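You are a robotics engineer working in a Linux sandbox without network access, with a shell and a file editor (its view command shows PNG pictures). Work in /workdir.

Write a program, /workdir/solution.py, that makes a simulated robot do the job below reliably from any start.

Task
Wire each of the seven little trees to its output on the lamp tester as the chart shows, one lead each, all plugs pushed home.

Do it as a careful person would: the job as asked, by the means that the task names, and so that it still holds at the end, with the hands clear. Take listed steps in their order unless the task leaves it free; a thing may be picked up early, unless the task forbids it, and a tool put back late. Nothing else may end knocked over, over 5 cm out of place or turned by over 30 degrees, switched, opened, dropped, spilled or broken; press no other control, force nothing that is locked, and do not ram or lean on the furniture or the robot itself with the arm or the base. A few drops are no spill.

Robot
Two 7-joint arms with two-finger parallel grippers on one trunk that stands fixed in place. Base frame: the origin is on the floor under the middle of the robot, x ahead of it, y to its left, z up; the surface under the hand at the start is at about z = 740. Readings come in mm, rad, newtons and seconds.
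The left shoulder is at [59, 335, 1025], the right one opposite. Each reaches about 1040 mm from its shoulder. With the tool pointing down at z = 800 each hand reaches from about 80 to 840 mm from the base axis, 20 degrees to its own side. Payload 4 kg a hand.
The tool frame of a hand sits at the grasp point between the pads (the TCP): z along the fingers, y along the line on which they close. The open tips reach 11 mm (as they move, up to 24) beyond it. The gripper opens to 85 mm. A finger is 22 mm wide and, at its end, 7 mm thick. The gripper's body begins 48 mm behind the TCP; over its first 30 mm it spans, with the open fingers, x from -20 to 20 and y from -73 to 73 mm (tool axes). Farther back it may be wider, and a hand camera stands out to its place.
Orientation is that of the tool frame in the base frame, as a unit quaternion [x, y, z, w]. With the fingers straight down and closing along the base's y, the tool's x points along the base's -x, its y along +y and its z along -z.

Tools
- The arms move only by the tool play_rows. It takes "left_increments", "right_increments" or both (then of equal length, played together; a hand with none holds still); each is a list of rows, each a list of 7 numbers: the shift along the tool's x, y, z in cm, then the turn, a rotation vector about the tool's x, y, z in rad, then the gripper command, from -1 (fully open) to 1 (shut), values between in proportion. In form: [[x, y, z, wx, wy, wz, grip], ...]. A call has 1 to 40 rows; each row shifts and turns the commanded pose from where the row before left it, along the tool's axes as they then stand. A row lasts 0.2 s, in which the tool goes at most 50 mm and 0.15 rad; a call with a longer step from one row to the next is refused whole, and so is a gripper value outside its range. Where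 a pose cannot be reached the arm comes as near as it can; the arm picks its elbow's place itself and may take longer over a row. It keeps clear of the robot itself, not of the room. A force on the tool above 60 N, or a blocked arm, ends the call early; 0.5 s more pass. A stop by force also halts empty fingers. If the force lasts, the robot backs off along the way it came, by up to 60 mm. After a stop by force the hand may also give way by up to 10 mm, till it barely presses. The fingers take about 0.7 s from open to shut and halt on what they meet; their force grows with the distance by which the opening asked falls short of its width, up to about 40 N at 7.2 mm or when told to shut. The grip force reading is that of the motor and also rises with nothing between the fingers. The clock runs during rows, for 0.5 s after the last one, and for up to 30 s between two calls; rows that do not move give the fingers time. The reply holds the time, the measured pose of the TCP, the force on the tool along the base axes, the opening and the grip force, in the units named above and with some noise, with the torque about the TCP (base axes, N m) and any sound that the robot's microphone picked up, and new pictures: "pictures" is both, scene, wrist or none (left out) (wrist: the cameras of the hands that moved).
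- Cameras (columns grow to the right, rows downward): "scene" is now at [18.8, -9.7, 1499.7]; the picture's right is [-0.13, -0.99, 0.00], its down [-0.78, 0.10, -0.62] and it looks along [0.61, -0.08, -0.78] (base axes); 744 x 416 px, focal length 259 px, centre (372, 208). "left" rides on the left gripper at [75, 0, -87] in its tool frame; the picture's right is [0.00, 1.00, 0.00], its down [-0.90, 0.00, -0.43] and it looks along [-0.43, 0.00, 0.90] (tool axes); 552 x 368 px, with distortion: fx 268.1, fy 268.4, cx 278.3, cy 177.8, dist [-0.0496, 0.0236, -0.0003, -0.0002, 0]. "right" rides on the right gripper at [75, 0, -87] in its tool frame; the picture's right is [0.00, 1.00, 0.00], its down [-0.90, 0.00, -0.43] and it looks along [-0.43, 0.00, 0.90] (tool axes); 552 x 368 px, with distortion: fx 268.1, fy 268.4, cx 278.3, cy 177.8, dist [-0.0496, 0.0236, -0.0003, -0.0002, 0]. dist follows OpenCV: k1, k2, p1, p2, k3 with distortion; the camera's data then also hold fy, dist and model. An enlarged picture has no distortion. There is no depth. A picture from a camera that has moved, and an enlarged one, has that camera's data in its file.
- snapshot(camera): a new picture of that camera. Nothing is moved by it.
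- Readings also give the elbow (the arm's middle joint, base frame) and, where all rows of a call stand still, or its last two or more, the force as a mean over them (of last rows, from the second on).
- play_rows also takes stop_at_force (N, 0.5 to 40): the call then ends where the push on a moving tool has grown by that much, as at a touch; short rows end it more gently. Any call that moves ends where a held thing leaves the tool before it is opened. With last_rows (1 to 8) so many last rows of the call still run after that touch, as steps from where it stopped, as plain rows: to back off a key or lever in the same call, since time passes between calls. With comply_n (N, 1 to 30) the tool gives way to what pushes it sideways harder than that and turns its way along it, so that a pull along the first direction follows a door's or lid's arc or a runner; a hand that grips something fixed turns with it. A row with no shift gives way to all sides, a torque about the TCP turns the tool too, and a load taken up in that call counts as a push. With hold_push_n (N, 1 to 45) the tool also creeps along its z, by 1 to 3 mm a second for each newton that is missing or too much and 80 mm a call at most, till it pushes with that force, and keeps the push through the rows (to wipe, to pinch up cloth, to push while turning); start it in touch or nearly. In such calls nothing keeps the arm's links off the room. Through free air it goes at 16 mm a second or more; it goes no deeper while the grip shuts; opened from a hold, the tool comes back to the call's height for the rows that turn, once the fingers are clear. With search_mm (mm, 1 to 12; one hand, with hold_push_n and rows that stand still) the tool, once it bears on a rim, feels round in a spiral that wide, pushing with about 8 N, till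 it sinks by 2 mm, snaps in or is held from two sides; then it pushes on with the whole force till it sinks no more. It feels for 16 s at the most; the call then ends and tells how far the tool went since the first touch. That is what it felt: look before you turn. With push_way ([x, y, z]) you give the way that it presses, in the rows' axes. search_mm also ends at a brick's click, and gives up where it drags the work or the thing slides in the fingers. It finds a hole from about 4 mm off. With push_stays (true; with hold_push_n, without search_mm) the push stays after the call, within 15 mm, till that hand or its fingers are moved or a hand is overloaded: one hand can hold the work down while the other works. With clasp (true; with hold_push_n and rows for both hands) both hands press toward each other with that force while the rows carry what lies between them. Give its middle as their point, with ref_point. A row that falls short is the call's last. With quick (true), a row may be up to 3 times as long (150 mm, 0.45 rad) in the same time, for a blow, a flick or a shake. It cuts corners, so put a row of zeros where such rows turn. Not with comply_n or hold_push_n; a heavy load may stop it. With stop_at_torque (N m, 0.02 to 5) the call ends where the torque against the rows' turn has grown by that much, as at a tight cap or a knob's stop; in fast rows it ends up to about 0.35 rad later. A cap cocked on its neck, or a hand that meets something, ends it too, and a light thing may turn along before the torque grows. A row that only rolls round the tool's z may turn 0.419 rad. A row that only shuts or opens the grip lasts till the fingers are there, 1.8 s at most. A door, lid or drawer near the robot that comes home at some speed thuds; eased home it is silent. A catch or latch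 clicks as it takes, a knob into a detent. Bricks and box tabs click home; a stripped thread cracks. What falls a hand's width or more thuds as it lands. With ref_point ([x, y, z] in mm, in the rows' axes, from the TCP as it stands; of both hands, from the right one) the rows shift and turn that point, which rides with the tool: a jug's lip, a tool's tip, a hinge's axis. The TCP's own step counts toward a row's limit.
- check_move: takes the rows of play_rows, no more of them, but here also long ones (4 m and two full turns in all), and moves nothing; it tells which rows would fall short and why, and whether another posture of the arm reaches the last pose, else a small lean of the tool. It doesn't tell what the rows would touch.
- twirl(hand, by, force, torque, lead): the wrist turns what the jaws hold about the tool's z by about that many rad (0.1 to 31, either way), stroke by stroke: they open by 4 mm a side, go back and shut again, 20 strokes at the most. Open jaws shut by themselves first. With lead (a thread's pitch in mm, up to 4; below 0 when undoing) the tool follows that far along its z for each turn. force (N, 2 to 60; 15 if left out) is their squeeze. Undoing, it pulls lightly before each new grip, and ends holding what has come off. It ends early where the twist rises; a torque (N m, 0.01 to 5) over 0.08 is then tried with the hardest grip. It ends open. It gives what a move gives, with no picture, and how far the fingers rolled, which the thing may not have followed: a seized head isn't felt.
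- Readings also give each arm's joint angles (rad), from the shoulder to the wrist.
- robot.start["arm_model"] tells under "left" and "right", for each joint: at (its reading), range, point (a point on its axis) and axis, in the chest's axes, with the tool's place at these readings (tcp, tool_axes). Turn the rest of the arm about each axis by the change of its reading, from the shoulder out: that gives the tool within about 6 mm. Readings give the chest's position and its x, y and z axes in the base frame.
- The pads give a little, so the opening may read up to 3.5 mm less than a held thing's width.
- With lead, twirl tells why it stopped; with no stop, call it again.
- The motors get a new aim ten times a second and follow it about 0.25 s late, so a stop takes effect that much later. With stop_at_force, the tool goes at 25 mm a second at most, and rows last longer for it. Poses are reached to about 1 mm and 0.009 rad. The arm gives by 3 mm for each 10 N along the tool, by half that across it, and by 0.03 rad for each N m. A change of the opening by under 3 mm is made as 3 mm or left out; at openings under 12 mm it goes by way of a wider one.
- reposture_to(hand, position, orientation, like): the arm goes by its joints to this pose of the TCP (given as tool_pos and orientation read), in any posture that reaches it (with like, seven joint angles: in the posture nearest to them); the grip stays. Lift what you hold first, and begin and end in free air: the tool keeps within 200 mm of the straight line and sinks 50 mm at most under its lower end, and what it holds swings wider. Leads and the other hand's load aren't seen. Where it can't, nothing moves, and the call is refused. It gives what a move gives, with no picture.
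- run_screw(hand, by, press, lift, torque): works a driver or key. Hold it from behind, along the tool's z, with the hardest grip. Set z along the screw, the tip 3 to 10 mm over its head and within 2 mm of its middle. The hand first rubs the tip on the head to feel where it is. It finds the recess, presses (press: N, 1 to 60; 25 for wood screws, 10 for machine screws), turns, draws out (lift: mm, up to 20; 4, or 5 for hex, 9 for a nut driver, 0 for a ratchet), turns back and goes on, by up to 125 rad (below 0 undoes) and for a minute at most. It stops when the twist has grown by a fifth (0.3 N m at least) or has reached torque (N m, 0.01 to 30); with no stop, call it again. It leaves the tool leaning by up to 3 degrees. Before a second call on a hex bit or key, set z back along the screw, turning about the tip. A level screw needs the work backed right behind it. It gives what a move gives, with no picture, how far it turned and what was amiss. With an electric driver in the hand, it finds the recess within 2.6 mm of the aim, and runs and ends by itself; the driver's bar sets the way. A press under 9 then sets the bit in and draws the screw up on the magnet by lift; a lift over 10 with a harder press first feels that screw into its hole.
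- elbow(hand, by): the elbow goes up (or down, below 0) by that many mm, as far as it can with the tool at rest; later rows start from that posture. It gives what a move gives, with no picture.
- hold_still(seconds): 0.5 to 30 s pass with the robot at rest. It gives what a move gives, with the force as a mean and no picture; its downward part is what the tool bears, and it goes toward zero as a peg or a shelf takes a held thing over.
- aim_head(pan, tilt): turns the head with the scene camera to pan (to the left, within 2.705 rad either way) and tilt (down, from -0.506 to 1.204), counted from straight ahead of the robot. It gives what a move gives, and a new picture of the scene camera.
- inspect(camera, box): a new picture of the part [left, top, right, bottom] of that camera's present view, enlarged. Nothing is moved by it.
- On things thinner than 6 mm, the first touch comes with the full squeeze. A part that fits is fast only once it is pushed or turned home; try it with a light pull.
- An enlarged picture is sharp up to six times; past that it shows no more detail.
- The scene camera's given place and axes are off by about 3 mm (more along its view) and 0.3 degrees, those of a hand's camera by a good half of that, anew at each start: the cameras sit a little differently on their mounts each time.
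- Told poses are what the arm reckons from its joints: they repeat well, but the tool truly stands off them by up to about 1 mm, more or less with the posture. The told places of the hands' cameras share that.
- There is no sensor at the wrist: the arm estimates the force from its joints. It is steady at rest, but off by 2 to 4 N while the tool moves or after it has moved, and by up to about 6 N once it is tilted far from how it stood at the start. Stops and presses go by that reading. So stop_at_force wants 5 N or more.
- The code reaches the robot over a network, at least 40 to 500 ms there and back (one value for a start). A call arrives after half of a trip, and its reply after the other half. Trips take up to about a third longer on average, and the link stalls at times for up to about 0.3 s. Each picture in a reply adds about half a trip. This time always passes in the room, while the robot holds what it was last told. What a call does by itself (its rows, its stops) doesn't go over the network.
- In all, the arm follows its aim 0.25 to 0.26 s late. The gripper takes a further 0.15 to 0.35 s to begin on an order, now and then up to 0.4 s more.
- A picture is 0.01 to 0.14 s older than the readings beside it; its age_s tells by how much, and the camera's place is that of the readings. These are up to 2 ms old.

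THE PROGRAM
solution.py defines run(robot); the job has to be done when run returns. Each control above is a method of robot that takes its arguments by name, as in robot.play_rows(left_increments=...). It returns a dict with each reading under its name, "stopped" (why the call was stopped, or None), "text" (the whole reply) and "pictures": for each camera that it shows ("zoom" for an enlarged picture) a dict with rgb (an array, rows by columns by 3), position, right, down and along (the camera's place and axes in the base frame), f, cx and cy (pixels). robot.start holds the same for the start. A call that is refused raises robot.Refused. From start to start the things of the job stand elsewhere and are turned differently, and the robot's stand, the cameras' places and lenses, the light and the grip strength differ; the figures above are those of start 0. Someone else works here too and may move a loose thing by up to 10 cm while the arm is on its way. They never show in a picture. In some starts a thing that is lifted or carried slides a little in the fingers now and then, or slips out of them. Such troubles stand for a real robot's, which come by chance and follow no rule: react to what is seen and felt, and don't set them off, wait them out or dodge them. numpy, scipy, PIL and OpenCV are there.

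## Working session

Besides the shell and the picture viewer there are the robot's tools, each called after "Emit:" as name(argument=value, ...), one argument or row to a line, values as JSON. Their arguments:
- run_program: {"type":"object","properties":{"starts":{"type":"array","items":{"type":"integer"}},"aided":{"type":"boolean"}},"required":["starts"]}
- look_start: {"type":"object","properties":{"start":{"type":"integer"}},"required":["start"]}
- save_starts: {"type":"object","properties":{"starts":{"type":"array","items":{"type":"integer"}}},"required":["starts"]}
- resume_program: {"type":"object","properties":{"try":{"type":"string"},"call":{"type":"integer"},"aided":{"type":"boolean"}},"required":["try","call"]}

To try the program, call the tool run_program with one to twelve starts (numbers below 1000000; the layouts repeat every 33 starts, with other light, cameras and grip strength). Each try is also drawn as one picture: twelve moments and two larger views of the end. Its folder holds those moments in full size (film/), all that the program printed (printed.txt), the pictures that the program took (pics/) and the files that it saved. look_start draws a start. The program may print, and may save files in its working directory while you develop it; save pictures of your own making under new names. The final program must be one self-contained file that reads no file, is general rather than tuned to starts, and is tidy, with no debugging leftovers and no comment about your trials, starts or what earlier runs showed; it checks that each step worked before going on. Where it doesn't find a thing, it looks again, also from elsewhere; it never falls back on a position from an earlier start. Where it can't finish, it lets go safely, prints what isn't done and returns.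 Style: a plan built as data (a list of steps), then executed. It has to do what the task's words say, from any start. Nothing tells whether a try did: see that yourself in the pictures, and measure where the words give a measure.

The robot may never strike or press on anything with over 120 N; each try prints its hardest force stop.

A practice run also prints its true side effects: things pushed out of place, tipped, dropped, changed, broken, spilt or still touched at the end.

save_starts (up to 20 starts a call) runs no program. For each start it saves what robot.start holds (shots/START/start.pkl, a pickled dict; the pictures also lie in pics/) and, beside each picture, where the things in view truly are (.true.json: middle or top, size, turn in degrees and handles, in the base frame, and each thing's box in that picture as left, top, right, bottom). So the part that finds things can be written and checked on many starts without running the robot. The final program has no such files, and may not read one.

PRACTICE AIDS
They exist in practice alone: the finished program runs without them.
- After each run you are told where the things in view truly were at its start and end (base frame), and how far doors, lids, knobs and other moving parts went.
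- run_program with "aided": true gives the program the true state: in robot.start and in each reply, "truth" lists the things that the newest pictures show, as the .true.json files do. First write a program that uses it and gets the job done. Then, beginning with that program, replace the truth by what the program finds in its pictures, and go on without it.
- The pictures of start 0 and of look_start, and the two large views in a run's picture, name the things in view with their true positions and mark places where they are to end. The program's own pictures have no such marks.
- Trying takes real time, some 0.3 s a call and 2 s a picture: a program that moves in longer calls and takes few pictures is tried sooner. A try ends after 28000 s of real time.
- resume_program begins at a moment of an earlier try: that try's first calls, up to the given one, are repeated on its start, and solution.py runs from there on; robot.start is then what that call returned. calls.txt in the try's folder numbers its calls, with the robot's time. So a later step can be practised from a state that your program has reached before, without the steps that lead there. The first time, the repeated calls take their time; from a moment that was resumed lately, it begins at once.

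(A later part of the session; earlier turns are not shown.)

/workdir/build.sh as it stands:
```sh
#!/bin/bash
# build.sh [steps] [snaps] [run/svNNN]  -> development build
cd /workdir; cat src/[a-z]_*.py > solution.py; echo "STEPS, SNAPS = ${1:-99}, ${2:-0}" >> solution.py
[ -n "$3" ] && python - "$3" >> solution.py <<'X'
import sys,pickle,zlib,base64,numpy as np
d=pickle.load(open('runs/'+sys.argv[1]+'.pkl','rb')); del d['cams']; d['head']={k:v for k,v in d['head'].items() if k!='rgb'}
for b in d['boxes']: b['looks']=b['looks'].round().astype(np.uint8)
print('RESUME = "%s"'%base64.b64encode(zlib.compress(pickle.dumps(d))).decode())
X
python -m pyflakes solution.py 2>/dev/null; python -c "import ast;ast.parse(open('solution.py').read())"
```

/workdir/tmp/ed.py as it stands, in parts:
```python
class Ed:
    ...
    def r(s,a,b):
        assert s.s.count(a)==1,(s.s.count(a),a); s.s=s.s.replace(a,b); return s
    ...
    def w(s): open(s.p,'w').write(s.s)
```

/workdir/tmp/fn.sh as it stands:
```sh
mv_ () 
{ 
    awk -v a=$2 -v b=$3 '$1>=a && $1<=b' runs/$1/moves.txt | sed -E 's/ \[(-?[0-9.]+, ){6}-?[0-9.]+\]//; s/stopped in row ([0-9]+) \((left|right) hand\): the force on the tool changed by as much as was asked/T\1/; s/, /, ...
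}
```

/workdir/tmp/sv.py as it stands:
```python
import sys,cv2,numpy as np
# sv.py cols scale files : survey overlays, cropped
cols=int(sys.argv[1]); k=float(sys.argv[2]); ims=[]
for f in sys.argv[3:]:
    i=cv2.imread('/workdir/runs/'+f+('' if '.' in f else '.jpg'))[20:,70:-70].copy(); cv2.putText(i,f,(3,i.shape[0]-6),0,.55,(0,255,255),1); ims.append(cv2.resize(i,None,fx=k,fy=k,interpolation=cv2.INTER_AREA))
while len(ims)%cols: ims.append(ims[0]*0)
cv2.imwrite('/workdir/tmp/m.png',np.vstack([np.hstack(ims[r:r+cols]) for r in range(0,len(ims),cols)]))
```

```bash
cd /workdir/tmp; python - <<'X'
from ed import Ed
Ed('e_choices.py').r('8 * max(0.0, reach - 255)','25 * max(0.0, reach - 256)').w()
Ed('../tmp/sum.py').r("        elif k=='hover':","        elif k=='enter':\n            if nums(r)[0]<-12: out.append('E%.0f'%nums(r)[0])\n        elif k=='hover':").w()
X
cd ..; ./build.sh; (cd tmp; timeout 500 python mock.py 0 2>&1 | tail -2); ./build.sh 99 0 034_start132/sv357; sed -n '355,358p' runs/034_start132/calls.txt | cut -c1-150
```

```text
Not done: push a plug home into socket 2 of the short trough
sim s 3956.8
355 905.3 s play_rows
356 905.3 s inspect
357 905.4 s inspect
358 910.5 s play_rows
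```

Emit:
resume_program(
  try="034_start132",
  call=357,
)

```text
start 132: the program ran to its end; ended at 1024 s after 56 calls; force stops 0; side effects: none; picture: runs/035_start132/film.png
truly, at the start (base frame, mm): test lead middle [465.0, 17.0, 743.0]; lead plug middle [457.0, 260.0, 747.0], turned -179.0 degrees; lead plug middle [475.0, -227.0, 747.0], turned 3.0 degrees; test lead middle [510.0, -167.0, 742.0]; lead plug middle [493.0, 77.0, 747.0], turned -176.0 degrees; lead plug middle [528.0, -410.0, 747.0], turned 5.0 degrees; test lead middle [525.0, -10.0, 743.0]; lead plug middle [512.0, 233.0, 747.0], turned 3.0 degrees; lead plug middle [535.0, -254.0, 747.0], turned -177.0 degrees; test lead middle [584.0, -106.0, 743.0]; lead plug middle [574.0, 138.0, 747.0], turned 2.0 degrees; lead plug middle [588.0, -350.0, 747.0], turned -179.0 degrees; test lead middle [566.0, 6.0, 742.0]; lead plug middle [561.0, 249.0, 747.0], turned -178.0 degrees; lead plug middle [552.0, -238.0, 747.0], turned -9.0 degrees; test lead middle [625.0, -162.0, 743.0]
truly, at the end (base frame, mm): test lead middle [561.0, -268.0, 752.0]; lead plug middle [687.0, -341.0, 770.0], turned 87.0 degrees; lead plug middle [687.0, -189.0, 770.0], turned 91.0 degrees; test lead middle [579.0, -259.0, 752.0]; lead plug middle [687.0, -403.0, 770.0], turned 86.0 degrees; lead plug middle [687.0, -113.0, 770.0], turned -92.0 degrees; test lead middle [585.0, -29.0, 750.0]; lead plug middle [687.0, -151.0, 770.0], turned -89.0 degrees; lead plug middle [687.0, 124.0, 770.0], turned -91.0 degrees; test lead middle [571.0, -155.0, 751.0]; lead plug middle [687.0, -279.0, 770.0], turned 88.0 degrees; lead plug middle [687.0, -37.0, 770.0], turned 94.0 degrees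; test lead middle [590.0, 79.0, 751.0]; lead plug middle [687.0, -75.0, 770.0], turned -89.0 degrees; lead plug middle [687.0, 248.0, 770.0], turned -91.0 degrees; test lead middle [563.0, 112.0, 751.0]
#16  2 short trough: the plug has not snapped home
#34  2 short trough: the plug has not snapped home
#56 All seven trees are wired.
```

```bash
cd /workdir; . tmp/fn.sh; mv_ 035_start132 1 60 170; grep press runs/035_start132/log.txt | cut -c1-100
```

```text
3 910.9 r 19 [641.4,-340.1,814.0] [-0.1,-0.2,0.5] 20.8 
4 912.7 r 6 [642.6,-340.5,789.2] [0.1,-0.7,1.7] 20.8 
5 914.0 r 2 [642.4,-340.2,788.4] [-0.1,0.2,1.2] 9.9 
6 916.3 r 15 [655.9,-339.8,788.1] [-0.7,0.6,0.7] 7.8 T9
7 921.7 r 24 [657.3,-339.7,787.7] [-31.5,1.5,9.0] 7.8 
8 922.6 r 2 [656.8,-339.8,787.6] [-18.6,0.3,6.4] 7.8 
9 923.8 r 3 [655.9,-340.1,788.4] [5.3,0.6,0.8] 7.8 
10 925.1 r 15 [656.0,-340.2,788.1] [-0.3,0.7,1.4] 7.8 T4
11 929.4 r 24 [659.7,-340.7,789.4] [-3.0,1.0,3.0] 7.8 stopped in row 19 (right hand): the arm was blocked
12 930.3 r 2 [651.4,-341.1,789.5] [5.6,0.1,0.5] 6.8 
13 931.6 r 15 [652.6,-340.7,789.2] [3.4,0.2,0.9] 6.8 T4
14 937.0 r 24 [659.7,-340.7,786.8] [-31.1,-1.0,13.5] 7.8 
15 938.0 r 2 [659.2,-340.8,786.6] [-5.6,1.2,6.2] 7.8 
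16 940.2 r 2 [659.1,-340.9,786.9] [-0.6,0.2,0.9] 20.8 
17 942.2 r 7 [630.5,-339.6,947.2] [-1.1,-0.7,-0.4] 20.8 
18 945.5 r 14 [394.3,-479.9,989.9] [-1.0,-0.5,0.2] 20.8 
21 951.0 r 19 [640.9,-339.6,811.7] [0.0,-0.2,-0.5] 20.8 
22 952.6 r 5 [642.4,-339.6,787.7] [0.8,-0.4,1.1] 20.8 
23 953.8 r 2 [642.5,-340.0,788.7] [0.9,-0.1,1.1] 9.3 
24 956.1 r 15 [656.7,-340.3,787.9] [-0.9,0.1,0.2] 9.3 T9
25 961.5 r 24 [658.2,-340.4,787.7] [-31.3,0.0,7.9] 9.3 
26 962.5 r 2 [657.5,-340.2,787.4] [-17.1,-0.9,4.9] 9.3 
27 963.6 r 3 [652.8,-339.6,787.2] [-0.5,-0.4,0.3] 9.3 
28 965.1 r 15 [656.9,-340.2,787.7] [-0.9,-0.5,0.8] 9.3 T4
29 969.2 r 24 [660.3,-340.6,789.2] [-3.9,0.2,4.7] 9.6 stopped in row 18 (right hand): the arm was blocked (hand on something outside)
30 970.2 r 2 [648.6,-341.4,787.1] [0.5,-0.6,0.8] 9.3 
31 972.2 r 15 [659.4,-341.2,787.6] [-1.8,-0.9,0.3] 9.3 T7
32 977.5 r 24 [660.4,-340.5,787.1] [-30.4,-2.4,11.6] 9.3 
33 978.5 r 2 [659.8,-340.5,786.8] [-6.5,-1.5,5.3] 9.3 
34 980.3 r 2 [659.4,-340.4,786.2] [0.5,-1.4,1.0] 21.7 
35 982.3 r 7 [630.9,-339.7,948.9] [0.4,0.0,-1.0] 21.7 
36 985.6 r 14 [395.5,-479.8,989.4] [-0.6,0.2,0.9] 21.7 
39 991.1 r 19 [642.3,-340.7,812.9] [-1.4,0.3,0.5] 21.7 
40 992.7 r 5 [641.4,-339.7,787.5] [-0.8,0.4,0.9] 21.7 
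41 994.1 r 2 [641.4,-339.7,787.8] [-0.9,0.5,0.8] 8.7 
42 996.5 r 15 [656.9,-339.5,788.1] [-1.7,0.4,0.4] 9.3 T9
43 1001.9 r 24 [658.3,-339.7,787.8] [-31.7,0.5,10.6] 8.7 
44 1003.1 r 3 [657.5,-339.7,787.3] [-12.5,-0.1,4.5] 8.7 
45 1004.0 r 2 [650.8,-339.9,788.0] [-0.8,0.2,1.8] 8.7 
46 1005.8 r 15 [657.2,-339.7,786.9] [-1.0,-0.3,1.9] 9.3 T6
47 1010.2 r 24 [663.6,-341.0,788.7] [-3.7,1.2,2.4] 9.6 stopped in row 20 (right hand): the arm was blocked (hand on something outside) heard: snap
48 1011.4 r 3 [652.7,-341.4,788.0] [-0.3,0.8,0.5] 8.7 
49 1013.3 r 15 [663.1,-341.1,788.2] [-1.8,0.2,-0.2] 8.7 T7
50 1015.9 r 10 [664.2,-340.9,788.1] [-24.2,-0.5,8.8] 8.7 
51 1016.9 r 2 [661.7,-340.9,786.0] [-0.5,-0.2,0.4] 8.7 
52 1018.2 r 2 [661.6,-341.1,786.2] [-0.6,-0.2,0.3] 20.8 
53 1020.2 r 7 [631.6,-340.2,950.5] [0.0,0.2,-0.6] 20.8 
54 1023.6 r 14 [395.1,-479.1,989.5] [-0.5,1.2,1.2] 20.8 
#7 922s press False [-39.53   5.2 ] [-31.5, 1.5, 9.0]
#11 929s press False [-37.13   4.2 ] [-3.0, 1.0, 3.0]
#14 937s press False [-37.13   4.2 ] [-31.1, -1.0, 13.5]
#25 962s press False [-38.65   4.31] [-31.3, 0.0, 7.9]
#29 969s press False [-36.55   4.12] [-3.9, 0.2, 4.7]
#32 978s press False [-36.45   4.22] [-30.4, -2.4, 11.6]
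#43 1002s press False [-38.56   5.01] [-31.7, 0.5, 10.6]
#47 1010s press True [-33.25   3.74] [-3.7, 1.2, 2.4]
#50 1016s press True [-32.65   3.84] [-24.2, -0.5, 8.8]
```

```bash
cd /workdir; ./build.sh; tail -1 solution.py; cp -r src tmp/src_v6
```

```text
STEPS, SNAPS = 99, 0
```

Emit:
run_program(
  starts=[170,165,180,171,167,172,178,183,184,182,206,179],
)

```text
start 170: the program ran to its end; ended at 1112 s after 440 calls; force stops 0; side effects: none; picture: runs/036_start170/film.png
truly, at the start (base frame, mm): test lead middle [480.0, 162.0, 744.0]; lead plug middle [475.0, 404.0, 747.0], turned -179.0 degrees; lead plug middle [550.0, -60.0, 747.0], turned 42.0 degrees; test lead middle [498.0, -125.0, 743.0]; lead plug middle [491.0, 119.0, 747.0], turned -180.0 degrees; lead plug middle [506.0, -368.0, 747.0], turned 1.0 degrees; test lead middle [489.0, -14.0, 743.0]; lead plug middle [507.0, 229.0, 747.0], turned -2.0 degrees; lead plug middle [468.0, -257.0, 747.0], turned 175.0 degrees; test lead middle [563.0, -42.0, 743.0]; lead plug middle [555.0, 202.0, 747.0], turned 2.0 degrees; lead plug middle [569.0, -286.0, 747.0], turned -179.0 degrees; test lead middle [590.0, 134.0, 742.0]; lead plug middle [586.0, 378.0, 747.0], turned -179.0 degrees; lead plug middle [597.0, -109.0, 747.0], turned 2.0 degrees; test lead middle [618.0, -157.0, 743.0]
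truly, at the end (base frame, mm): test lead middle [567.0, 161.0, 751.0]; lead plug middle [687.0, 86.0, 770.0], turned 89.0 degrees; lead plug middle [687.0, 236.0, 770.0], turned 91.0 degrees; test lead middle [561.0, -221.0, 752.0]; lead plug middle [687.0, -298.0, 770.0], turned 86.0 degrees; lead plug middle [687.0, -142.0, 770.0], turned 93.0 degrees; test lead middle [581.0, -211.0, 751.0]; lead plug middle [687.0, -360.0, 770.0], turned -66.0 degrees; lead plug middle [687.0, -66.0, 770.0], turned -93.0 degrees; test lead middle [572.0, -107.0, 751.0]; lead plug middle [687.0, -236.0, 770.0], turned -88.0 degrees; lead plug middle [687.0, 10.0, 770.0], turned -91.0 degrees; test lead middle [579.0, 32.0, 749.0]; lead plug middle [687.0, -104.0, 770.0], turned -89.0 degrees; lead plug middle [687.0, 174.0, 770.0], turned -94.0 degrees; test lead middle [585.0, 206.0, 751.0]
#69  6 tester: the plug has not snapped home
#440 All seven trees are wired.

start 165: the program ran to its end; ended at 1131 s after 461 calls; force stops 0; side effects: none; picture: runs/036_start165/film.png
truly, at the start (base frame, mm): test lead middle [465.0, 17.0, 743.0]; lead plug middle [457.0, 260.0, 747.0], turned -179.0 degrees; lead plug middle [475.0, -227.0, 747.0], turned 3.0 degrees; test lead middle [510.0, -167.0, 742.0]; lead plug middle [493.0, 77.0, 747.0], turned -176.0 degrees; lead plug middle [528.0, -410.0, 747.0], turned 5.0 degrees; test lead middle [525.0, -10.0, 743.0]; lead plug middle [512.0, 233.0, 747.0], turned 3.0 degrees; lead plug middle [535.0, -254.0, 747.0], turned -177.0 degrees; test lead middle [584.0, -106.0, 743.0]; lead plug middle [574.0, 138.0, 747.0], turned 2.0 degrees; lead plug middle [588.0, -350.0, 747.0], turned -179.0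 degrees; test lead middle [566.0, 6.0, 742.0]; lead plug middle [561.0, 249.0, 747.0], turned -178.0 degrees; lead plug middle [552.0, -238.0, 747.0], turned -9.0 degrees; test lead middle [625.0, -162.0, 743.0]
truly, at the end (base frame, mm): test lead middle [561.0, -271.0, 752.0]; lead plug middle [687.0, -341.0, 770.0], turned 85.0 degrees; lead plug middle [687.0, -198.0, 770.0], turned 93.0 degrees; test lead middle [577.0, -264.0, 752.0]; lead plug middle [687.0, -403.0, 770.0], turned 86.0 degrees; lead plug middle [687.0, -122.0, 770.0], turned -91.0 degrees; test lead middle [588.0, -35.0, 750.0]; lead plug middle [687.0, -160.0, 770.0], turned -90.0 degrees; lead plug middle [687.0, 125.0, 770.0], turned -90.0 degrees; test lead middle [570.0, -163.0, 751.0]; lead plug middle [687.0, -279.0, 770.0], turned 87.0 degrees; lead plug middle [687.0, -46.0, 770.0], turned 152.0 degrees; test lead middle [593.0, 76.0, 752.0]; lead plug middle [687.0, -84.0, 770.0], turned -89.0 degrees; lead plug middle [687.0, 249.0, 770.0], turned -95.0 degrees; test lead middle [564.0, 106.0, 751.0]
#70  6 tester: the plug has not snapped home
#147  4 tester: the plug has not snapped home
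#461 All seven trees are wired.

start 180: the program ran to its end; ended at 1059 s after 395 calls; force stops 0; side effects: none; picture: runs/036_start180/film.png
truly, at the start (base frame, mm): test lead middle [424.0, 148.0, 743.0]; lead plug middle [436.0, 392.0, 747.0], turned 177.0 degrees; lead plug middle [414.0, -96.0, 747.0], turned -2.0 degrees; test lead middle [433.0, -100.0, 742.0]; lead plug middle [443.0, 144.0, 747.0], turned 177.0 degrees; lead plug middle [425.0, -344.0, 747.0], turned -1.0 degrees; test lead middle [477.0, -11.0, 743.0]; lead plug middle [474.0, 233.0, 747.0], turned 1.0 degrees; lead plug middle [480.0, -255.0, 747.0], turned -179.0 degrees; test lead middle [551.0, 19.0, 743.0]; lead plug middle [561.0, 262.0, 747.0], turned -2.0 degrees; lead plug middle [539.0, -225.0, 747.0], turned 177.0 degrees; test lead middle [498.0, 58.0, 743.0]; lead plug middle [526.0, 300.0, 747.0], turned 174.0 degrees; lead plug middle [440.0, -177.0, 747.0], turned -25.0 degrees; test lead middle [578.0, -70.0, 743.0]
truly, at the end (base frame, mm): test lead middle [519.0, 182.0, 752.0]; lead plug middle [637.0, 76.0, 770.0], turned 89.0 degrees; lead plug middle [637.0, 237.0, 770.0], turned 90.0 degrees; test lead middle [511.0, -234.0, 751.0]; lead plug middle [637.0, -310.0, 770.0], turned 82.0 degrees; lead plug middle [637.0, -152.0, 770.0], turned 93.0 degrees; test lead middle [522.0, -124.0, 751.0]; lead plug middle [637.0, -248.0, 770.0], turned -85.0 degrees; lead plug middle [637.0, 0.0, 770.0], turned -90.0 degrees; test lead middle [546.0, 123.0, 752.0]; lead plug middle [637.0, -38.0, 770.0], turned -88.0 degrees; lead plug middle [637.0, 299.0, 770.0], turned -93.0 degrees; test lead middle [530.0, 31.0, 749.0];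 lead plug middle [637.0, -114.0, 770.0], turned 89.0 degrees; lead plug middle [637.0, 175.0, 770.0], turned 91.0 degrees; test lead middle [531.0, -223.0, 752.0]
#395 All seven trees are wired.

start 171: the program ran to its end; ended at 1142 s after 460 calls; force stops 0; side effects: none; picture: runs/036_start171/film.png
truly, at the start (base frame, mm): test lead middle [367.0, 56.0, 743.0]; lead plug middle [355.0, 300.0, 747.0], turned -178.0 degrees; lead plug middle [380.0, -187.0, 747.0], turned 3.0 degrees; test lead middle [404.0, -32.0, 742.0]; lead plug middle [391.0, 212.0, 747.0], turned -177.0 degrees; lead plug middle [418.0, -276.0, 747.0], turned 4.0 degrees; test lead middle [427.0, 112.0, 743.0]; lead plug middle [413.0, 355.0, 747.0], turned 4.0 degrees; lead plug middle [438.0, -132.0, 747.0], turned -178.0 degrees; test lead middle [478.0, -44.0, 743.0]; lead plug middle [473.0, 199.0, 747.0], turned -1.0 degrees; lead plug middle [484.0, -286.0, 747.0], turned -174.0 degrees; test lead middle [488.0, 61.0, 743.0]; lead plug middle [483.0, 305.0, 747.0], turned 1.0 degrees; lead plug middle [490.0, -183.0, 747.0], turned -176.0 degrees; test lead middle [502.0, -110.0, 743.0]
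truly, at the end (base frame, mm): test lead middle [462.0, -219.0, 751.0]; lead plug middle [587.0, -294.0, 770.0], turned 87.0 degrees; lead plug middle [587.0, -144.0, 770.0], turned 95.0 degrees; test lead middle [479.0, -210.0, 751.0]; lead plug middle [587.0, -356.0, 770.0], turned 87.0 degrees; lead plug middle [587.0, -68.0, 770.0], turned 93.0 degrees; test lead middle [471.0, -115.0, 750.0]; lead plug middle [587.0, -232.0, 770.0], turned 89.0 degrees; lead plug middle [587.0, 8.0, 770.0], turned 91.0 degrees; test lead middle [483.0, 46.0, 749.0]; lead plug middle [587.0, -106.0, 770.0], turned -85.0 degrees; lead plug middle [587.0, 181.0, 770.0], turned -92.0 degrees; test lead middle [492.0, 134.0, 751.0]; lead plug middle [587.0, -30.0, 770.0], turned 85.0 degrees; lead plug middle [587.0, 305.0, 770.0], turned 94.0 degrees; test lead middle [465.0, 155.0, 751.0]
#184  2 tester: the plug has not snapped home
#418  7 tester: the plug has not snapped home
#460 All seven trees are wired.

start 167: the program ran to its end; ended at 1063 s after 451 calls; force stops 0; side effects: none; picture: runs/036_start167/film.png
truly, at the start (base frame, mm): test lead middle [434.0, 160.0, 743.0]; lead plug middle [472.0, 400.0, 747.0], turned 168.0 degrees; lead plug middle [381.0, -77.0, 747.0], turned -10.0 degrees; test lead middle [406.0, -155.0, 743.0]; lead plug middle [402.0, 89.0, 747.0], turned -171.0 degrees; lead plug middle [410.0, -399.0, 747.0], turned 1.0 degrees; test lead middle [471.0, -66.0, 744.0]; lead plug middle [538.0, 166.0, 747.0], turned -9.0 degrees; lead plug middle [429.0, -302.0, 747.0], turned -178.0 degrees; test lead middle [467.0, -149.0, 744.0]; lead plug middle [461.0, 94.0, 747.0], turned -1.0 degrees; lead plug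 middle [487.0, -392.0, 747.0], turned -175.0 degrees; test lead middle [516.0, 93.0, 744.0]; lead plug middle [515.0, 337.0, 747.0], turned 178.0 degrees; lead plug middle [509.0, -151.0, 747.0], turned -4.0 degrees; test lead middle [463.0, -41.0, 743.0]
truly, at the end (base frame, mm): test lead middle [475.0, 115.0, 751.0]; lead plug middle [523.0, -29.0, 770.0], turned 99.0 degrees; lead plug middle [583.0, 302.0, 770.0], turned 94.0 degrees; test lead middle [456.0, -285.0, 752.0]; lead plug middle [587.0, -347.0, 770.0], turned 88.0 degrees; lead plug middle [578.0, -210.0, 770.0], turned -85.0 degrees; test lead middle [432.0, 83.0, 755.0]; lead plug middle [512.0, 8.0, 770.0], turned -75.0 degrees; lead plug middle [585.0, 178.0, 770.0], turned -89.0 degrees; test lead middle [461.0, -286.0, 750.0]; lead plug middle [587.0, -409.0, 770.0], turned -88.0 degrees; lead plug middle [556.0, -138.0, 770.0], turned -74.0 degrees; test lead middle [475.0, -42.0, 750.0]; lead plug middle [567.0, -174.0, 770.0], turned 103.0 degrees; lead plug middle [586.0, 116.0, 770.0], turned 100.0 degrees; test lead middle [442.0, -190.0, 752.0]
#72  4 long trough: no cord can be pinched
#74  4 long trough: no cord can be pinched
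#76  4 long trough: no cord can be pinched
#451 All seven trees are wired.

start 172: the program ran to its end; ended at 1057 s after 447 calls; force stops 0; side effects: none; picture: runs/036_start172/film.png
truly, at the start (base frame, mm): test lead middle [499.0, 170.0, 743.0]; lead plug middle [556.0, 405.0, 747.0], turned -18.0 degrees; lead plug middle [428.0, -60.0, 747.0], turned 176.0 degrees; test lead middle [439.0, -104.0, 742.0]; lead plug middle [450.0, 140.0, 747.0], turned 175.0 degrees; lead plug middle [432.0, -348.0, 747.0], turned -2.0 degrees; test lead middle [508.0, 27.0, 743.0]; lead plug middle [508.0, 268.0, 747.0], turned 2.0 degrees; lead plug middle [483.0, -215.0, 747.0], turned 178.0 degrees; test lead middle [543.0, -79.0, 743.0]; lead plug middle [582.0, 160.0, 747.0], turned -3.0 degrees; lead plug middle [452.0, -301.0, 747.0], turned 146.0 degrees; test lead middle [532.0, -5.0, 762.0]; lead plug middle [458.0, 210.0, 747.0], turned -172.0 degrees; lead plug middle [694.0, -85.0, 817.0], turned 110.0 degrees; test lead middle [546.0, -188.0, 743.0]
truly, at the end (base frame, mm): test lead middle [512.0, 108.0, 752.0]; lead plug middle [637.0, 36.0, 770.0], turned 89.0 degrees; lead plug middle [637.0, 187.0, 770.0], turned 92.0 degrees; test lead middle [511.0, -271.0, 752.0]; lead plug middle [637.0, -342.0, 770.0], turned 71.0 degrees; lead plug middle [637.0, -192.0, 770.0], turned -94.0 degrees; test lead middle [521.0, -160.0, 752.0]; lead plug middle [637.0, -279.0, 770.0], turned -90.0 degrees; lead plug middle [637.0, -40.0, 770.0], turned -90.0 degrees; test lead middle [530.0, -255.0, 751.0]; lead plug middle [637.0, -403.0, 770.0], turned -83.0 degrees; lead plug middle [637.0, -116.0, 770.0], turned -92.0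 degrees; test lead middle [531.0, -25.0, 749.0]; lead plug middle [637.0, -154.0, 770.0], turned -87.0 degrees; lead plug middle [637.0, 125.0, 770.0], turned 93.0 degrees; test lead middle [544.0, 74.0, 752.0]
#447 All seven trees are wired.

start 178: the program ran to its end; ended at 1028 s after 407 calls; force stops 0; side effects: none; picture: runs/036_start178/film.png
truly, at the start (base frame, mm): test lead middle [444.0, 17.0, 743.0]; lead plug middle [468.0, 260.0, 747.0], turned 175.0 degrees; lead plug middle [422.0, -226.0, 747.0], turned -5.0 degrees; test lead middle [410.0, -158.0, 742.0]; lead plug middle [407.0, 86.0, 747.0], turned -180.0 degrees; lead plug middle [414.0, -402.0, 747.0], turned 1.0 degrees; test lead middle [386.0, 54.0, 743.0]; lead plug middle [409.0, 297.0, 747.0], turned -5.0 degrees; lead plug middle [362.0, -189.0, 747.0], turned 174.0 degrees; test lead middle [452.0, -96.0, 743.0]; lead plug middle [416.0, 143.0, 747.0], turned -156.0 degrees; lead plug middle [457.0, -340.0, 747.0], turned 0.0 degrees; test lead middle [480.0, 152.0, 743.0]; lead plug middle [478.0, 394.0, 747.0], turned 3.0 degrees; lead plug middle [413.0, -73.0, 750.0], turned 142.0 degrees; test lead middle [508.0, -53.0, 743.0]
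truly, at the end (base frame, mm): test lead middle [495.0, 125.0, 751.0]; lead plug middle [587.0, -33.0, 770.0], turned -87.0 degrees; lead plug middle [587.0, 299.0, 770.0], turned -95.0 degrees; test lead middle [461.0, -222.0, 752.0]; lead plug middle [587.0, -292.0, 770.0], turned 80.0 degrees; lead plug middle [587.0, -147.0, 770.0], turned -92.0 degrees; test lead middle [464.0, 157.0, 751.0]; lead plug middle [587.0, 81.0, 770.0], turned -90.0 degrees; lead plug middle [587.0, 237.0, 770.0], turned 108.0 degrees; test lead middle [479.0, -207.0, 752.0]; lead plug middle [587.0, -354.0, 770.0], turned -74.0 degrees; lead plug middle [587.0, -71.0, 770.0], turned -91.0 degrees; test lead middle [489.0, 200.0, 751.0]; lead plug middle [587.0, 43.0, 770.0], turned -90.0 degrees; lead plug middle [587.0, 361.0, 770.0], turned -90.0 degrees; test lead middle [471.0, -118.0, 750.0]
#407 All seven trees are wired.

start 183: the program ran to its end; ended at 1054 s after 454 calls; force stops 0; side effects: none; picture: runs/036_start183/film.png
truly, at the start (base frame, mm): test lead middle [477.0, 200.0, 742.0]; lead plug middle [529.0, 438.0, 747.0], turned 167.0 degrees; lead plug middle [425.0, -37.0, 747.0], turned -7.0 degrees; test lead middle [449.0, -87.0, 743.0]; lead plug middle [447.0, 157.0, 747.0], turned 176.0 degrees; lead plug middle [454.0, -330.0, 747.0], turned 1.0 degrees; test lead middle [494.0, -15.0, 743.0]; lead plug middle [520.0, 222.0, 747.0], turned 10.0 degrees; lead plug middle [477.0, -254.0, 747.0], turned -171.0 degrees; test lead middle [480.0, -138.0, 743.0]; lead plug middle [485.0, 102.0, 747.0], turned -13.0 degrees; lead plug middle [494.0, -379.0, 747.0], turned 175.0 degrees; test lead middle [606.0, 54.0, 743.0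]; lead plug middle [560.0, 287.0, 747.0], turned 177.0 degrees; lead plug middle [605.0, -179.0, 747.0], turned -19.0 degrees; test lead middle [558.0, -71.0, 743.0]
truly, at the end (base frame, mm): test lead middle [544.0, 120.0, 752.0]; lead plug middle [637.0, -28.0, 770.0], turned 69.0 degrees; lead plug middle [637.0, 292.0, 770.0], turned -93.0 degrees; test lead middle [511.0, 164.0, 752.0]; lead plug middle [637.0, 86.0, 770.0], turned -88.0 degrees; lead plug middle [637.0, 230.0, 770.0], turned 92.0 degrees; test lead middle [531.0, 24.0, 750.0]; lead plug middle [637.0, -104.0, 770.0], turned -89.0 degrees; lead plug middle [637.0, 168.0, 770.0], turned -94.0 degrees; test lead middle [520.0, -106.0, 752.0]; lead plug middle [637.0, -227.0, 770.0], turned 86.0 degrees; lead plug middle [637.0, 10.0, 770.0], turned 92.0 degrees; test lead middle [511.0, -222.0, 752.0]; lead plug middle [637.0, -289.0, 770.0], turned 89.0 degrees; lead plug middle [637.0, -142.0, 770.0], turned 91.0 degrees; test lead middle [527.0, -211.0, 753.0]
#454 All seven trees are wired.

start 184: the program ran to its end; ended at 1182 s after 475 calls; force stops 0; side effects: none; picture: runs/036_start184/film.png
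truly, at the start (base frame, mm): test lead middle [523.0, -99.0, 743.0]; lead plug middle [503.0, 144.0, 747.0], turned -176.0 degrees; lead plug middle [544.0, -342.0, 747.0], turned 5.0 degrees; test lead middle [509.0, -240.0, 742.0]; lead plug middle [502.0, 4.0, 747.0], turned -179.0 degrees; lead plug middle [519.0, -483.0, 747.0], turned 3.0 degrees; test lead middle [579.0, -107.0, 743.0]; lead plug middle [563.0, 136.0, 747.0], turned 4.0 degrees; lead plug middle [592.0, -351.0, 747.0], turned -177.0 degrees; test lead middle [557.0, -207.0, 743.0]; lead plug middle [551.0, 37.0, 747.0], turned 2.0 degrees; lead plug middle [561.0, -451.0, 747.0], turned -179.0 degrees; test lead middle [590.0, 42.0, 742.0]; lead plug middle [585.0, 286.0, 747.0], turned -179.0 degrees; lead plug middle [597.0, -202.0, 747.0], turned 2.0 degrees; test lead middle [640.0, -189.0, 743.0]
truly, at the end (base frame, mm): test lead middle [568.0, -208.0, 753.0]; lead plug middle [687.0, -322.0, 770.0], turned 90.0 degrees; lead plug middle [687.0, -90.0, 770.0], turned 90.0 degrees; test lead middle [561.0, -309.0, 752.0]; lead plug middle [687.0, -384.0, 770.0], turned 87.0 degrees; lead plug middle [687.0, -242.0, 770.0], turned -122.0 degrees; test lead middle [594.0, 37.0, 750.0]; lead plug middle [687.0, -128.0, 770.0], turned -90.0 degrees; lead plug middle [686.0, 205.0, 770.0], turned -91.0 degrees; test lead middle [623.0, -89.0, 751.0]; lead plug middle [687.0, -204.0, 770.0], turned -93.0 degrees; test lead middle [562.0, 65.0, 751.0]; lead plug middle [687.0, -14.0, 770.0], turned 23.0 degrees; lead plug middle [687.0, 143.0, 770.0], turned -94.0 degrees; test lead middle [577.0, -306.0, 752.0]; lead plug middle [687.0, -446.0, 770.0], turned 86.0 degrees
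#123  4 tester: the plug has not snapped home
#238  1 long trough: the plug has not snapped home
#475 All seven trees are wired.

start 182: the program ran to its end; ended at 1096 s after 456 calls; force stops 0; side effects: none; picture: runs/036_start182/film.png
truly, at the start (base frame, mm): test lead middle [476.0, 165.0, 743.0]; lead plug middle [500.0, 408.0, 747.0], turned 174.0 degrees; lead plug middle [454.0, -78.0, 747.0], turned -5.0 degrees; test lead middle [491.0, -20.0, 742.0]; lead plug middle [508.0, 223.0, 747.0], turned 176.0 degrees; lead plug middle [478.0, -261.0, 747.0], turned 7.0 degrees; test lead middle [498.0, 56.0, 744.0]; lead plug middle [502.0, 299.0, 747.0], turned 178.0 degrees; lead plug middle [548.0, -177.0, 747.0], turned 26.0 degrees; test lead middle [577.0, -145.0, 743.0]; lead plug middle [577.0, 99.0, 747.0], turned 0.0 degrees; lead plug middle [575.0, -389.0, 747.0], turned 179.0 degrees; test lead middle [606.0, 137.0, 742.0]; lead plug middle [616.0, 380.0, 747.0], turned 177.0 degrees; lead plug middle [598.0, -107.0, 747.0], turned -1.0 degrees; test lead middle [627.0, -45.0, 743.0]
truly, at the end (base frame, mm): test lead middle [564.0, 173.0, 752.0]; lead plug middle [687.0, 86.0, 770.0], turned 89.0 degrees; lead plug middle [687.0, 237.0, 770.0], turned 92.0 degrees; test lead middle [561.0, -220.0, 752.0]; lead plug middle [687.0, -283.0, 770.0], turned 85.0 degrees; lead plug middle [687.0, -142.0, 770.0], turned 106.0 degrees; test lead middle [570.0, -109.0, 751.0]; lead plug middle [687.0, -221.0, 770.0], turned -88.0 degrees; lead plug middle [687.0, 10.0, 770.0], turned -90.0 degrees; test lead middle [578.0, -202.0, 752.0]; lead plug middle [687.0, -345.0, 770.0], turned 87.0 degrees; lead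 plug middle [687.0, -66.0, 770.0], turned 97.0 degrees; test lead middle [586.0, 197.0, 752.0]; lead plug middle [687.0, 48.0, 770.0], turned 50.0 degrees; lead plug middle [686.0, 361.0, 770.0], turned 95.0 degrees; test lead middle [581.0, 26.0, 750.0]
#59  6 tester: the plug has not snapped home
#77  6 tester: the plug has not snapped home
#456 All seven trees are wired.

start 206: the program ran to its end; ended at 1201 s after 444 calls; force stops 0; side effects: none; picture: runs/036_start206/film.png
truly, at the start (base frame, mm): test lead middle [475.0, 119.0, 743.0]; lead plug middle [490.0, 363.0, 747.0], turned 176.0 degrees; lead plug middle [461.0, -124.0, 747.0], turned -3.0 degrees; test lead middle [488.0, -86.0, 742.0]; lead plug middle [502.0, 158.0, 747.0], turned 176.0 degrees; lead plug middle [475.0, -330.0, 747.0], turned -3.0 degrees; test lead middle [532.0, 106.0, 743.0]; lead plug middle [531.0, 350.0, 747.0], turned 0.0 degrees; lead plug middle [530.0, -138.0, 747.0], turned 179.0 degrees; test lead middle [567.0, -100.0, 743.0]; lead plug middle [565.0, 144.0, 747.0], turned 1.0 degrees; lead plug middle [566.0, -344.0, 747.0], turned 180.0 degrees; test lead middle [610.0, 118.0, 742.0]; lead plug middle [620.0, 362.0, 747.0], turned 177.0 degrees; lead plug middle [601.0, -126.0, 747.0], turned -2.0 degrees; test lead middle [675.0, -216.0, 742.0]
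truly, at the end (base frame, mm): test lead middle [569.0, -101.0, 750.0]; lead plug middle [687.0, -219.0, 770.0], turned 87.0 degrees; lead plug middle [687.0, 10.0, 770.0], turned 169.0 degrees; test lead middle [560.0, -210.0, 752.0]; lead plug middle [687.0, -281.0, 770.0], turned 87.0 degrees; lead plug middle [687.0, -142.0, 770.0], turned 91.0 degrees; test lead middle [563.0, 148.0, 752.0]; lead plug middle [687.0, 86.0, 770.0], turned -88.0 degrees; lead plug middle [687.0, 230.0, 770.0], turned 93.0 degrees; test lead middle [578.0, 36.0, 750.0]; lead plug middle [686.0, -104.0, 770.0], turned -90.0 degrees; lead plug middle [687.0, 168.0, 770.0], turned -91.0 degrees; test lead middle [588.0, 127.0, 752.0]; lead plug middle [687.0, -28.0, 770.0], turned -89.0 degrees; test lead middle [582.0, -194.0, 752.0]; lead plug middle [687.0, -343.0, 770.0], turned 89.0 degrees
#84  6 tester: the plug has not snapped home
#444 All seven trees are wired.

start 179: the program ran to its end; ended at 1027 s after 431 calls; force stops 0; side effects: none; picture: runs/036_start179/film.png
truly, at the start (base frame, mm): test lead middle [409.0, 20.0, 743.0]; lead plug middle [405.0, 264.0, 747.0], turned -179.0 degrees; lead plug middle [415.0, -224.0, 747.0], turned 2.0 degrees; test lead middle [456.0, -143.0, 742.0]; lead plug middle [462.0, 101.0, 747.0], turned 178.0 degrees; lead plug middle [453.0, -387.0, 747.0], turned 0.0 degrees; test lead middle [484.0, 54.0, 743.0]; lead plug middle [473.0, 298.0, 747.0], turned 3.0 degrees; lead plug middle [494.0, -190.0, 747.0], turned -178.0 degrees; test lead middle [544.0, -42.0, 743.0]; lead plug middle [572.0, 200.0, 747.0], turned -5.0 degrees; lead plug middle [514.0, -284.0, 747.0], turned 172.0 degrees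; test lead middle [542.0, 155.0, 743.0]; lead plug middle [526.0, 399.0, 747.0], turned -177.0 degrees; lead plug middle [560.0, -88.0, 747.0], turned -3.0 degrees; test lead middle [584.0, -157.0, 743.0]
truly, at the end (base frame, mm): test lead middle [512.0, 170.0, 752.0]; lead plug middle [637.0, 86.0, 770.0], turned 90.0 degrees; lead plug middle [637.0, 237.0, 770.0], turned 92.0 degrees; test lead middle [511.0, -223.0, 751.0]; lead plug middle [637.0, -296.0, 770.0], turned 82.0 degrees; lead plug middle [637.0, -142.0, 770.0], turned -95.0 degrees; test lead middle [529.0, 38.0, 749.0]; lead plug middle [637.0, -104.0, 770.0], turned -89.0 degrees; lead plug middle [637.0, 175.0, 770.0], turned -92.0 degrees; test lead middle [522.0, -111.0, 750.0]; lead plug middle [637.0, -234.0, 770.0], turned 82.0 degrees; lead plug middle [637.0, 10.0, 770.0], turned -91.0 degrees; test lead middle [535.0, 200.0, 752.0]; lead plug middle [637.0, 48.0, 770.0], turned 89.0 degrees; lead plug middle [637.0, 361.0, 770.0], turned 91.0 degrees; test lead middle [530.0, -215.0, 751.0]
#344  3 short trough: the plug has not snapped home
#363  3 short trough: the plug has not snapped home
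#431 All seven trees are wired.
```

```bash
cd /workdir/tmp; python sum.py 036 | sed -E 's/L\([^)]*\) ?//g; s/S[tls]F?-?[0-9]+ ?/s/g; s/the plug has not snapped home/NS/g; s/sure[0-9]+ //g; s/hov\([^)]*\) //g' | cut -c1-700 | grep .; cd ..; . tmp/fn.sh; mv_ 036_start170 48 70 130
```

```text
036_start165 1130s ssss| #37 o6 PF(1,-2) prF#58 prF#61 prF#66 !!#70 NS prF#79 | #115 o4 PF(-1,-1) prF#136 prF#141 prF#144 !!#147 NS prF#156 | #193 o2 PF(-1,-1) prF#213 | #249 o1 | #302 o3 PF(-2,0) | #355 o5 PF(-1,1) prF#375 | #411 o7 !!#461 All seven trees are wired. 
036_start167 1063s sssss| #44 o6 NOGRASP !!#72 no cord can be pinched NOGRASP !!#74 no cord can be pinched NOGRASP !!#76 no cord can be pinched NOGRASP pull#78 pinch#84 !!#84 the fingers did not close on one cord | #89 o4(c40) touch3 | #140 o2 | #192 o1 | #242 o3 PF(0,1) prF#263 prF#267 prF#270 !!#273 NS | #316 o5 P(10,1) | #367 o7 NOGRASP pull#417 pinch#422 !!#423 the cord is caught or has slipped c50 !!#451 All seven trees are wired. 
036_start170 1111s ssss| #37 o6 PF(2,-2) prF#58 prF#63 prF#66 !!#69 NS prF#78 c75 PF(5,-0) prF#111 | #124 o4 | #175 o2 | #226 o1 | #276 o3 PF(5,0) prF#321 | #334 o5 | #383 o7 PF(1,-0) prF#403 !!#440 All seven trees are wired. 
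036_start171 1142s ssssss| #52 o6(c40) touch4 | #102 o4 | #152 o2 PF(-1,0) prF#172 prF#176 prF#181 !!#184 NS | #226 o1 | #276 o3 PF(2,-0) prF#321 | #336 o5 E-13 | #384 o7 PF(-1,0) prF#406 prF#410 prF#415 !!#418 NS !!#460 All seven trees are wired. 
036_start172 1057s ssss| #37 o6 NOGRASP shift#64 touch4 c30 | #107 o4(c50) PF(-2,0) prF#129 | #165 o2(c20) c30 PF(-1,-1) prF#210 | #223 o1 PF(1,-0) prF#266 | #282 o3 PF(2,0) prF#302 P(10,0) | #339 o5(c50) PF(6,0) prF#360 | #397 o7 !!#447 All seven trees are wired. 
036_start178 1027s sssss| #44 o6 c25 | #96 o4 | #145 o2 | #196 o1 P(-0,-0) | #245 o3 NOGRASP shift#271 | #308 o5 | #358 o7 !!#407 All seven trees are wired. 
036_start179 1027s ssss| #37 o6 PF(-3,-1) prF#57 | #94 o4(c20) | #143 o2 | #193 o1 | #242 o3 | #291 o5 PF(-5,0) prF#334 prF#338 prF#341 !!#344 NS prF#353 prF#357 prF#360 !!#363 NS | #382 o7 !!#431 All seven trees are wired. 
036_start180 1058s ssss| #37 o6 PF(-2,-0) prF#57 | #93 o4 | #142 o2 | #191 o1 | #240 o3 E-14 P(-1,-2) P(-1,0) | #288 o5 PF(-7,0) prF#308 P(-3,0) | #346 o7 P(-1,0) P(-1,0) !!#395 All seven trees are wired. 
036_start182 1095s sss| #30 o6(c40) touch4 PF(-2,-1) prF#51 prF#54 prF#57 !!#59 NS prF#68 prF#72 prF#75 !!#77 NS prF#87 PF(-1,0) | #127 o4(c10) touch1 PF(-2,-0) prF#149 PF(-2,0) | #191 o2 PF(-1,-0) prF#236 prF#241 | #251 o1 | #302 o3 | #351 o5 PF(2,0) prF#394 | #407 o7 !!#456 All seven trees are wired. 
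036_start183 1054s ssss| #37 o6 NOGRASP shift#63 | #102 o4 PF(2,-0) prF#122 PF(2,-0) prF#152 | #165 o2 | #215 o1 PF(3,-0) prF#237 | #275 o3 | #324 o5 shift#375 | #390 o7 PF(-1,0) prF#410 PF(-0,-0) !!#454 All seven trees are wired. 
036_start184 1181s sssss| #43 o6 | #92 o4 PF(-2,-1) prF#112 prF#117 prF#120 !!#123 NS pull#142 pinch#148 c40 touch4 PF(5,0) | #181 o2 PF(2,-0) PF(1,-0) prF#228 prF#232 prF#235 !!#238 NS | #257 o1 PF(-1,-1) prF#277 PF(2,-0) prF#307 | #320 o3 | #369 o5(c10) PF(-3,0) prF#412 | #425 o7 !!#475 All seven trees are wired. 
036_start206 1199s ssssshift#38 touch1 | #53 o6 PF(-1,-1) prF#74 prF#79 prF#82 !!#84 NS | #127 o4 PF(1,-1) prF#148 | #186 o2 | #237 o1 PF(2,-0) prF#257 PF(-1,-0) prF#287 | #300 o3(c30) E-13 E-15 P(-0,1) | #349 o5 E-13 touch1 E-14 | #396 o7 E-14 touch1 !!#444 All seven trees are wired. 
48 122.6 l 5 [632.4,-93.2,786.2] [-0.4,1.6,0.2] 13.6 
49 124.7 l 6 [656.0,-96.7,786.5] [-0.4,1.2,0.9] 13.6 
50 127.2 l 9 [664.6,-96.2,786.5] [-5.2,1.4,0.9] 13.6 
51 130.0 l 10 [676.1,-98.1,783.0] [-25.5,7.5,4.8] 13.6 
52 132.7 l 10 [675.9,-98.0,782.7] [-4.4,0.4,-0.8] 13.6 
53 134.7 l 2 [675.9,-97.9,782.9] [1.9,0.9,0.5] 21.2 
54 136.7 l 6 [647.0,-93.7,788.6] [1.4,1.3,-0.8] 21.2 
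55 138.1 l 3 [641.7,-97.0,786.5] [1.7,1.8,0.3] 21.2 
56 139.6 l 2 [641.7,-97.0,786.4] [1.5,1.9,0.1] 8.8 
57 142.1 l 15 [655.7,-97.3,786.3] [0.1,1.7,0.4] 8.8 T9
58 147.6 l 24 [657.6,-97.7,785.4] [-30.6,5.7,10.7] 9.2 
59 148.8 l 2 [657.1,-97.8,785.0] [-28.4,8.9,8.9] 9.2 
60 150.1 l 3 [656.6,-98.0,784.6] [-19.9,9.8,5.9] 9.2 
61 151.2 l 2 [655.8,-97.9,784.6] [-1.3,1.6,0.5] 8.8 
62 152.6 l 15 [655.8,-97.8,784.9] [-1.3,0.4,0.4] 8.8 T3
63 156.8 l 24 [657.8,-97.3,783.7] [-3.7,2.7,1.7] 8.8 stopped in row 17 (left hand): the arm was blocked (hand on something outside
64 158.0 l 2 [647.4,-97.0,783.6] [1.6,1.1,-0.6] 8.8 
65 160.1 l 15 [657.6,-97.8,783.1] [0.4,1.4,-0.2] 8.8 T7
66 163.8 l 24 [658.5,-98.5,780.7] [-28.4,10.4,9.7] 9.2  left hand out of reach,approached as far as the arm can: row 11 (row 11: j
67 165.1 l 3 [658.1,-98.8,780.5] [-21.7,12.2,8.6] 8.8 
68 166.3 l 2 [656.8,-99.3,780.5] [1.4,0.9,2.9] 7.2 
69 168.0 l 2 [654.8,-99.4,779.4] [-0.7,1.2,3.3] 21.2 
70 170.2 l 7 [625.1,-72.6,948.3] [-1.6,1.7,-1.4] 21.6 
```

```bash
cd /workdir/tmp; grep -E "second socket 4 of the long|pull|pinch " ../runs/036_start167/log.txt | cut -c1-200; grep -E "^#(417|42[0-9]|451) .*survey" ../runs/036_start167/log.txt; ls ../runs/036_start167 | grep jpg | tr '\n' ' '; python sv.py 2 0.62 036_start167/sv{044,072,417,451}; cd ..; . tmp/fn.sh; mv_ 036_start167 418 426 130
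```

```text
#72 165s second socket 4 of the long trough [580.25 250.19 747.  ] 1.18 45.1 None
#74 165s second socket 4 of the long trough [580.9  251.44 747.  ] 1.18 57.32 None
#76 165s second socket 4 of the long trough [581.   251.24 747.  ] 1.2 57.05 None
#78 165s second socket 4 of the long trough [580.5  250.04 747.  ] 1.18 57.14 None
#78 165s pull left ([529.0, 135.0, 765.0], np.float64(1.1)) ([429.0, 68.0, 773.0], np.float64(0.6))
#84 181s pinch 5.6 [526.7 137.9 767.3] 0.75
#417 985s second socket 4 of the long trough [579.65 248.69 747.  ] 1.18 54.11 None
#417 985s pull left ([529.0, 111.0, 765.0], np.float64(1.1)) ([464.0, -35.0, 773.0], np.float64(1.1))
#422 997s pinch 2.6 [527.4 113.4 763.6] 0.61
#428 1015s second socket 4 of the long trough [535.5  120.49 747.  ] 1.16 20.85 ('left', -10.0, 0, 50)
#417 985s survey 14 ([598.5, -79.5], 0.2) ([596.7, 209.5], 0.2) ([599.3, -348.3], 0.5) rings 0.23
#428 1015s survey 14 ([556.5, -100.1], 17.1) ([594.8, 206.5], 0.8) ([599.3, -348.3], 0.5) rings 0.22
#451 1063s survey 14 ([556.5, -100.1], 17.1) ([594.8, 206.5], 1.4) ([599.3, -348.3], 0.5) rings 0.21
sv008.jpg sv015.jpg sv022.jpg sv029.jpg sv036.jpg sv044.jpg sv072.jpg sv074.jpg sv076.jpg sv078.jpg sv089.jpg sv116.jpg sv140.jpg sv167.jpg sv192.jpg sv218.jpg sv242.jpg sv277.jpg sv292.jpg sv316.jpg sv343.jpg sv367.jpg sv393.jpg sv417.jpg sv428.jpg sv451.jpg 418 991.2 l 15 [515.9,90.6,849.6] [1.9,-1.4,1.3] 12.9 
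419 992.9 l 5 [528.3,112.9,785.4] [1.9,1.7,1.4] 12.9 
420 994.5 l 5 [528.0,113.5,763.8] [0.6,1.4,5.0] 13.2 
421 995.7 l 3 [528.0,113.5,763.8] [0.9,1.2,3.3] 12.9 
422 997.1 l 2 [527.4,113.4,763.6] [0.2,0.9,3.6] 2.6 
423 1004.1 l 22 [476.6,-12.9,772.0] [3.2,3.5,0.0] 2.6 T21
424 1009.9 l 2 [475.2,-12.1,772.1] [2.6,3.7,1.0] 22.1 
425 1011.9 l 7 [434.7,-12.2,949.6] [1.1,1.1,-1.3] 20.8 
426 1015.3 l 14 [393.3,479.6,989.3] [2.5,1.6,0.0] 20.8 
```

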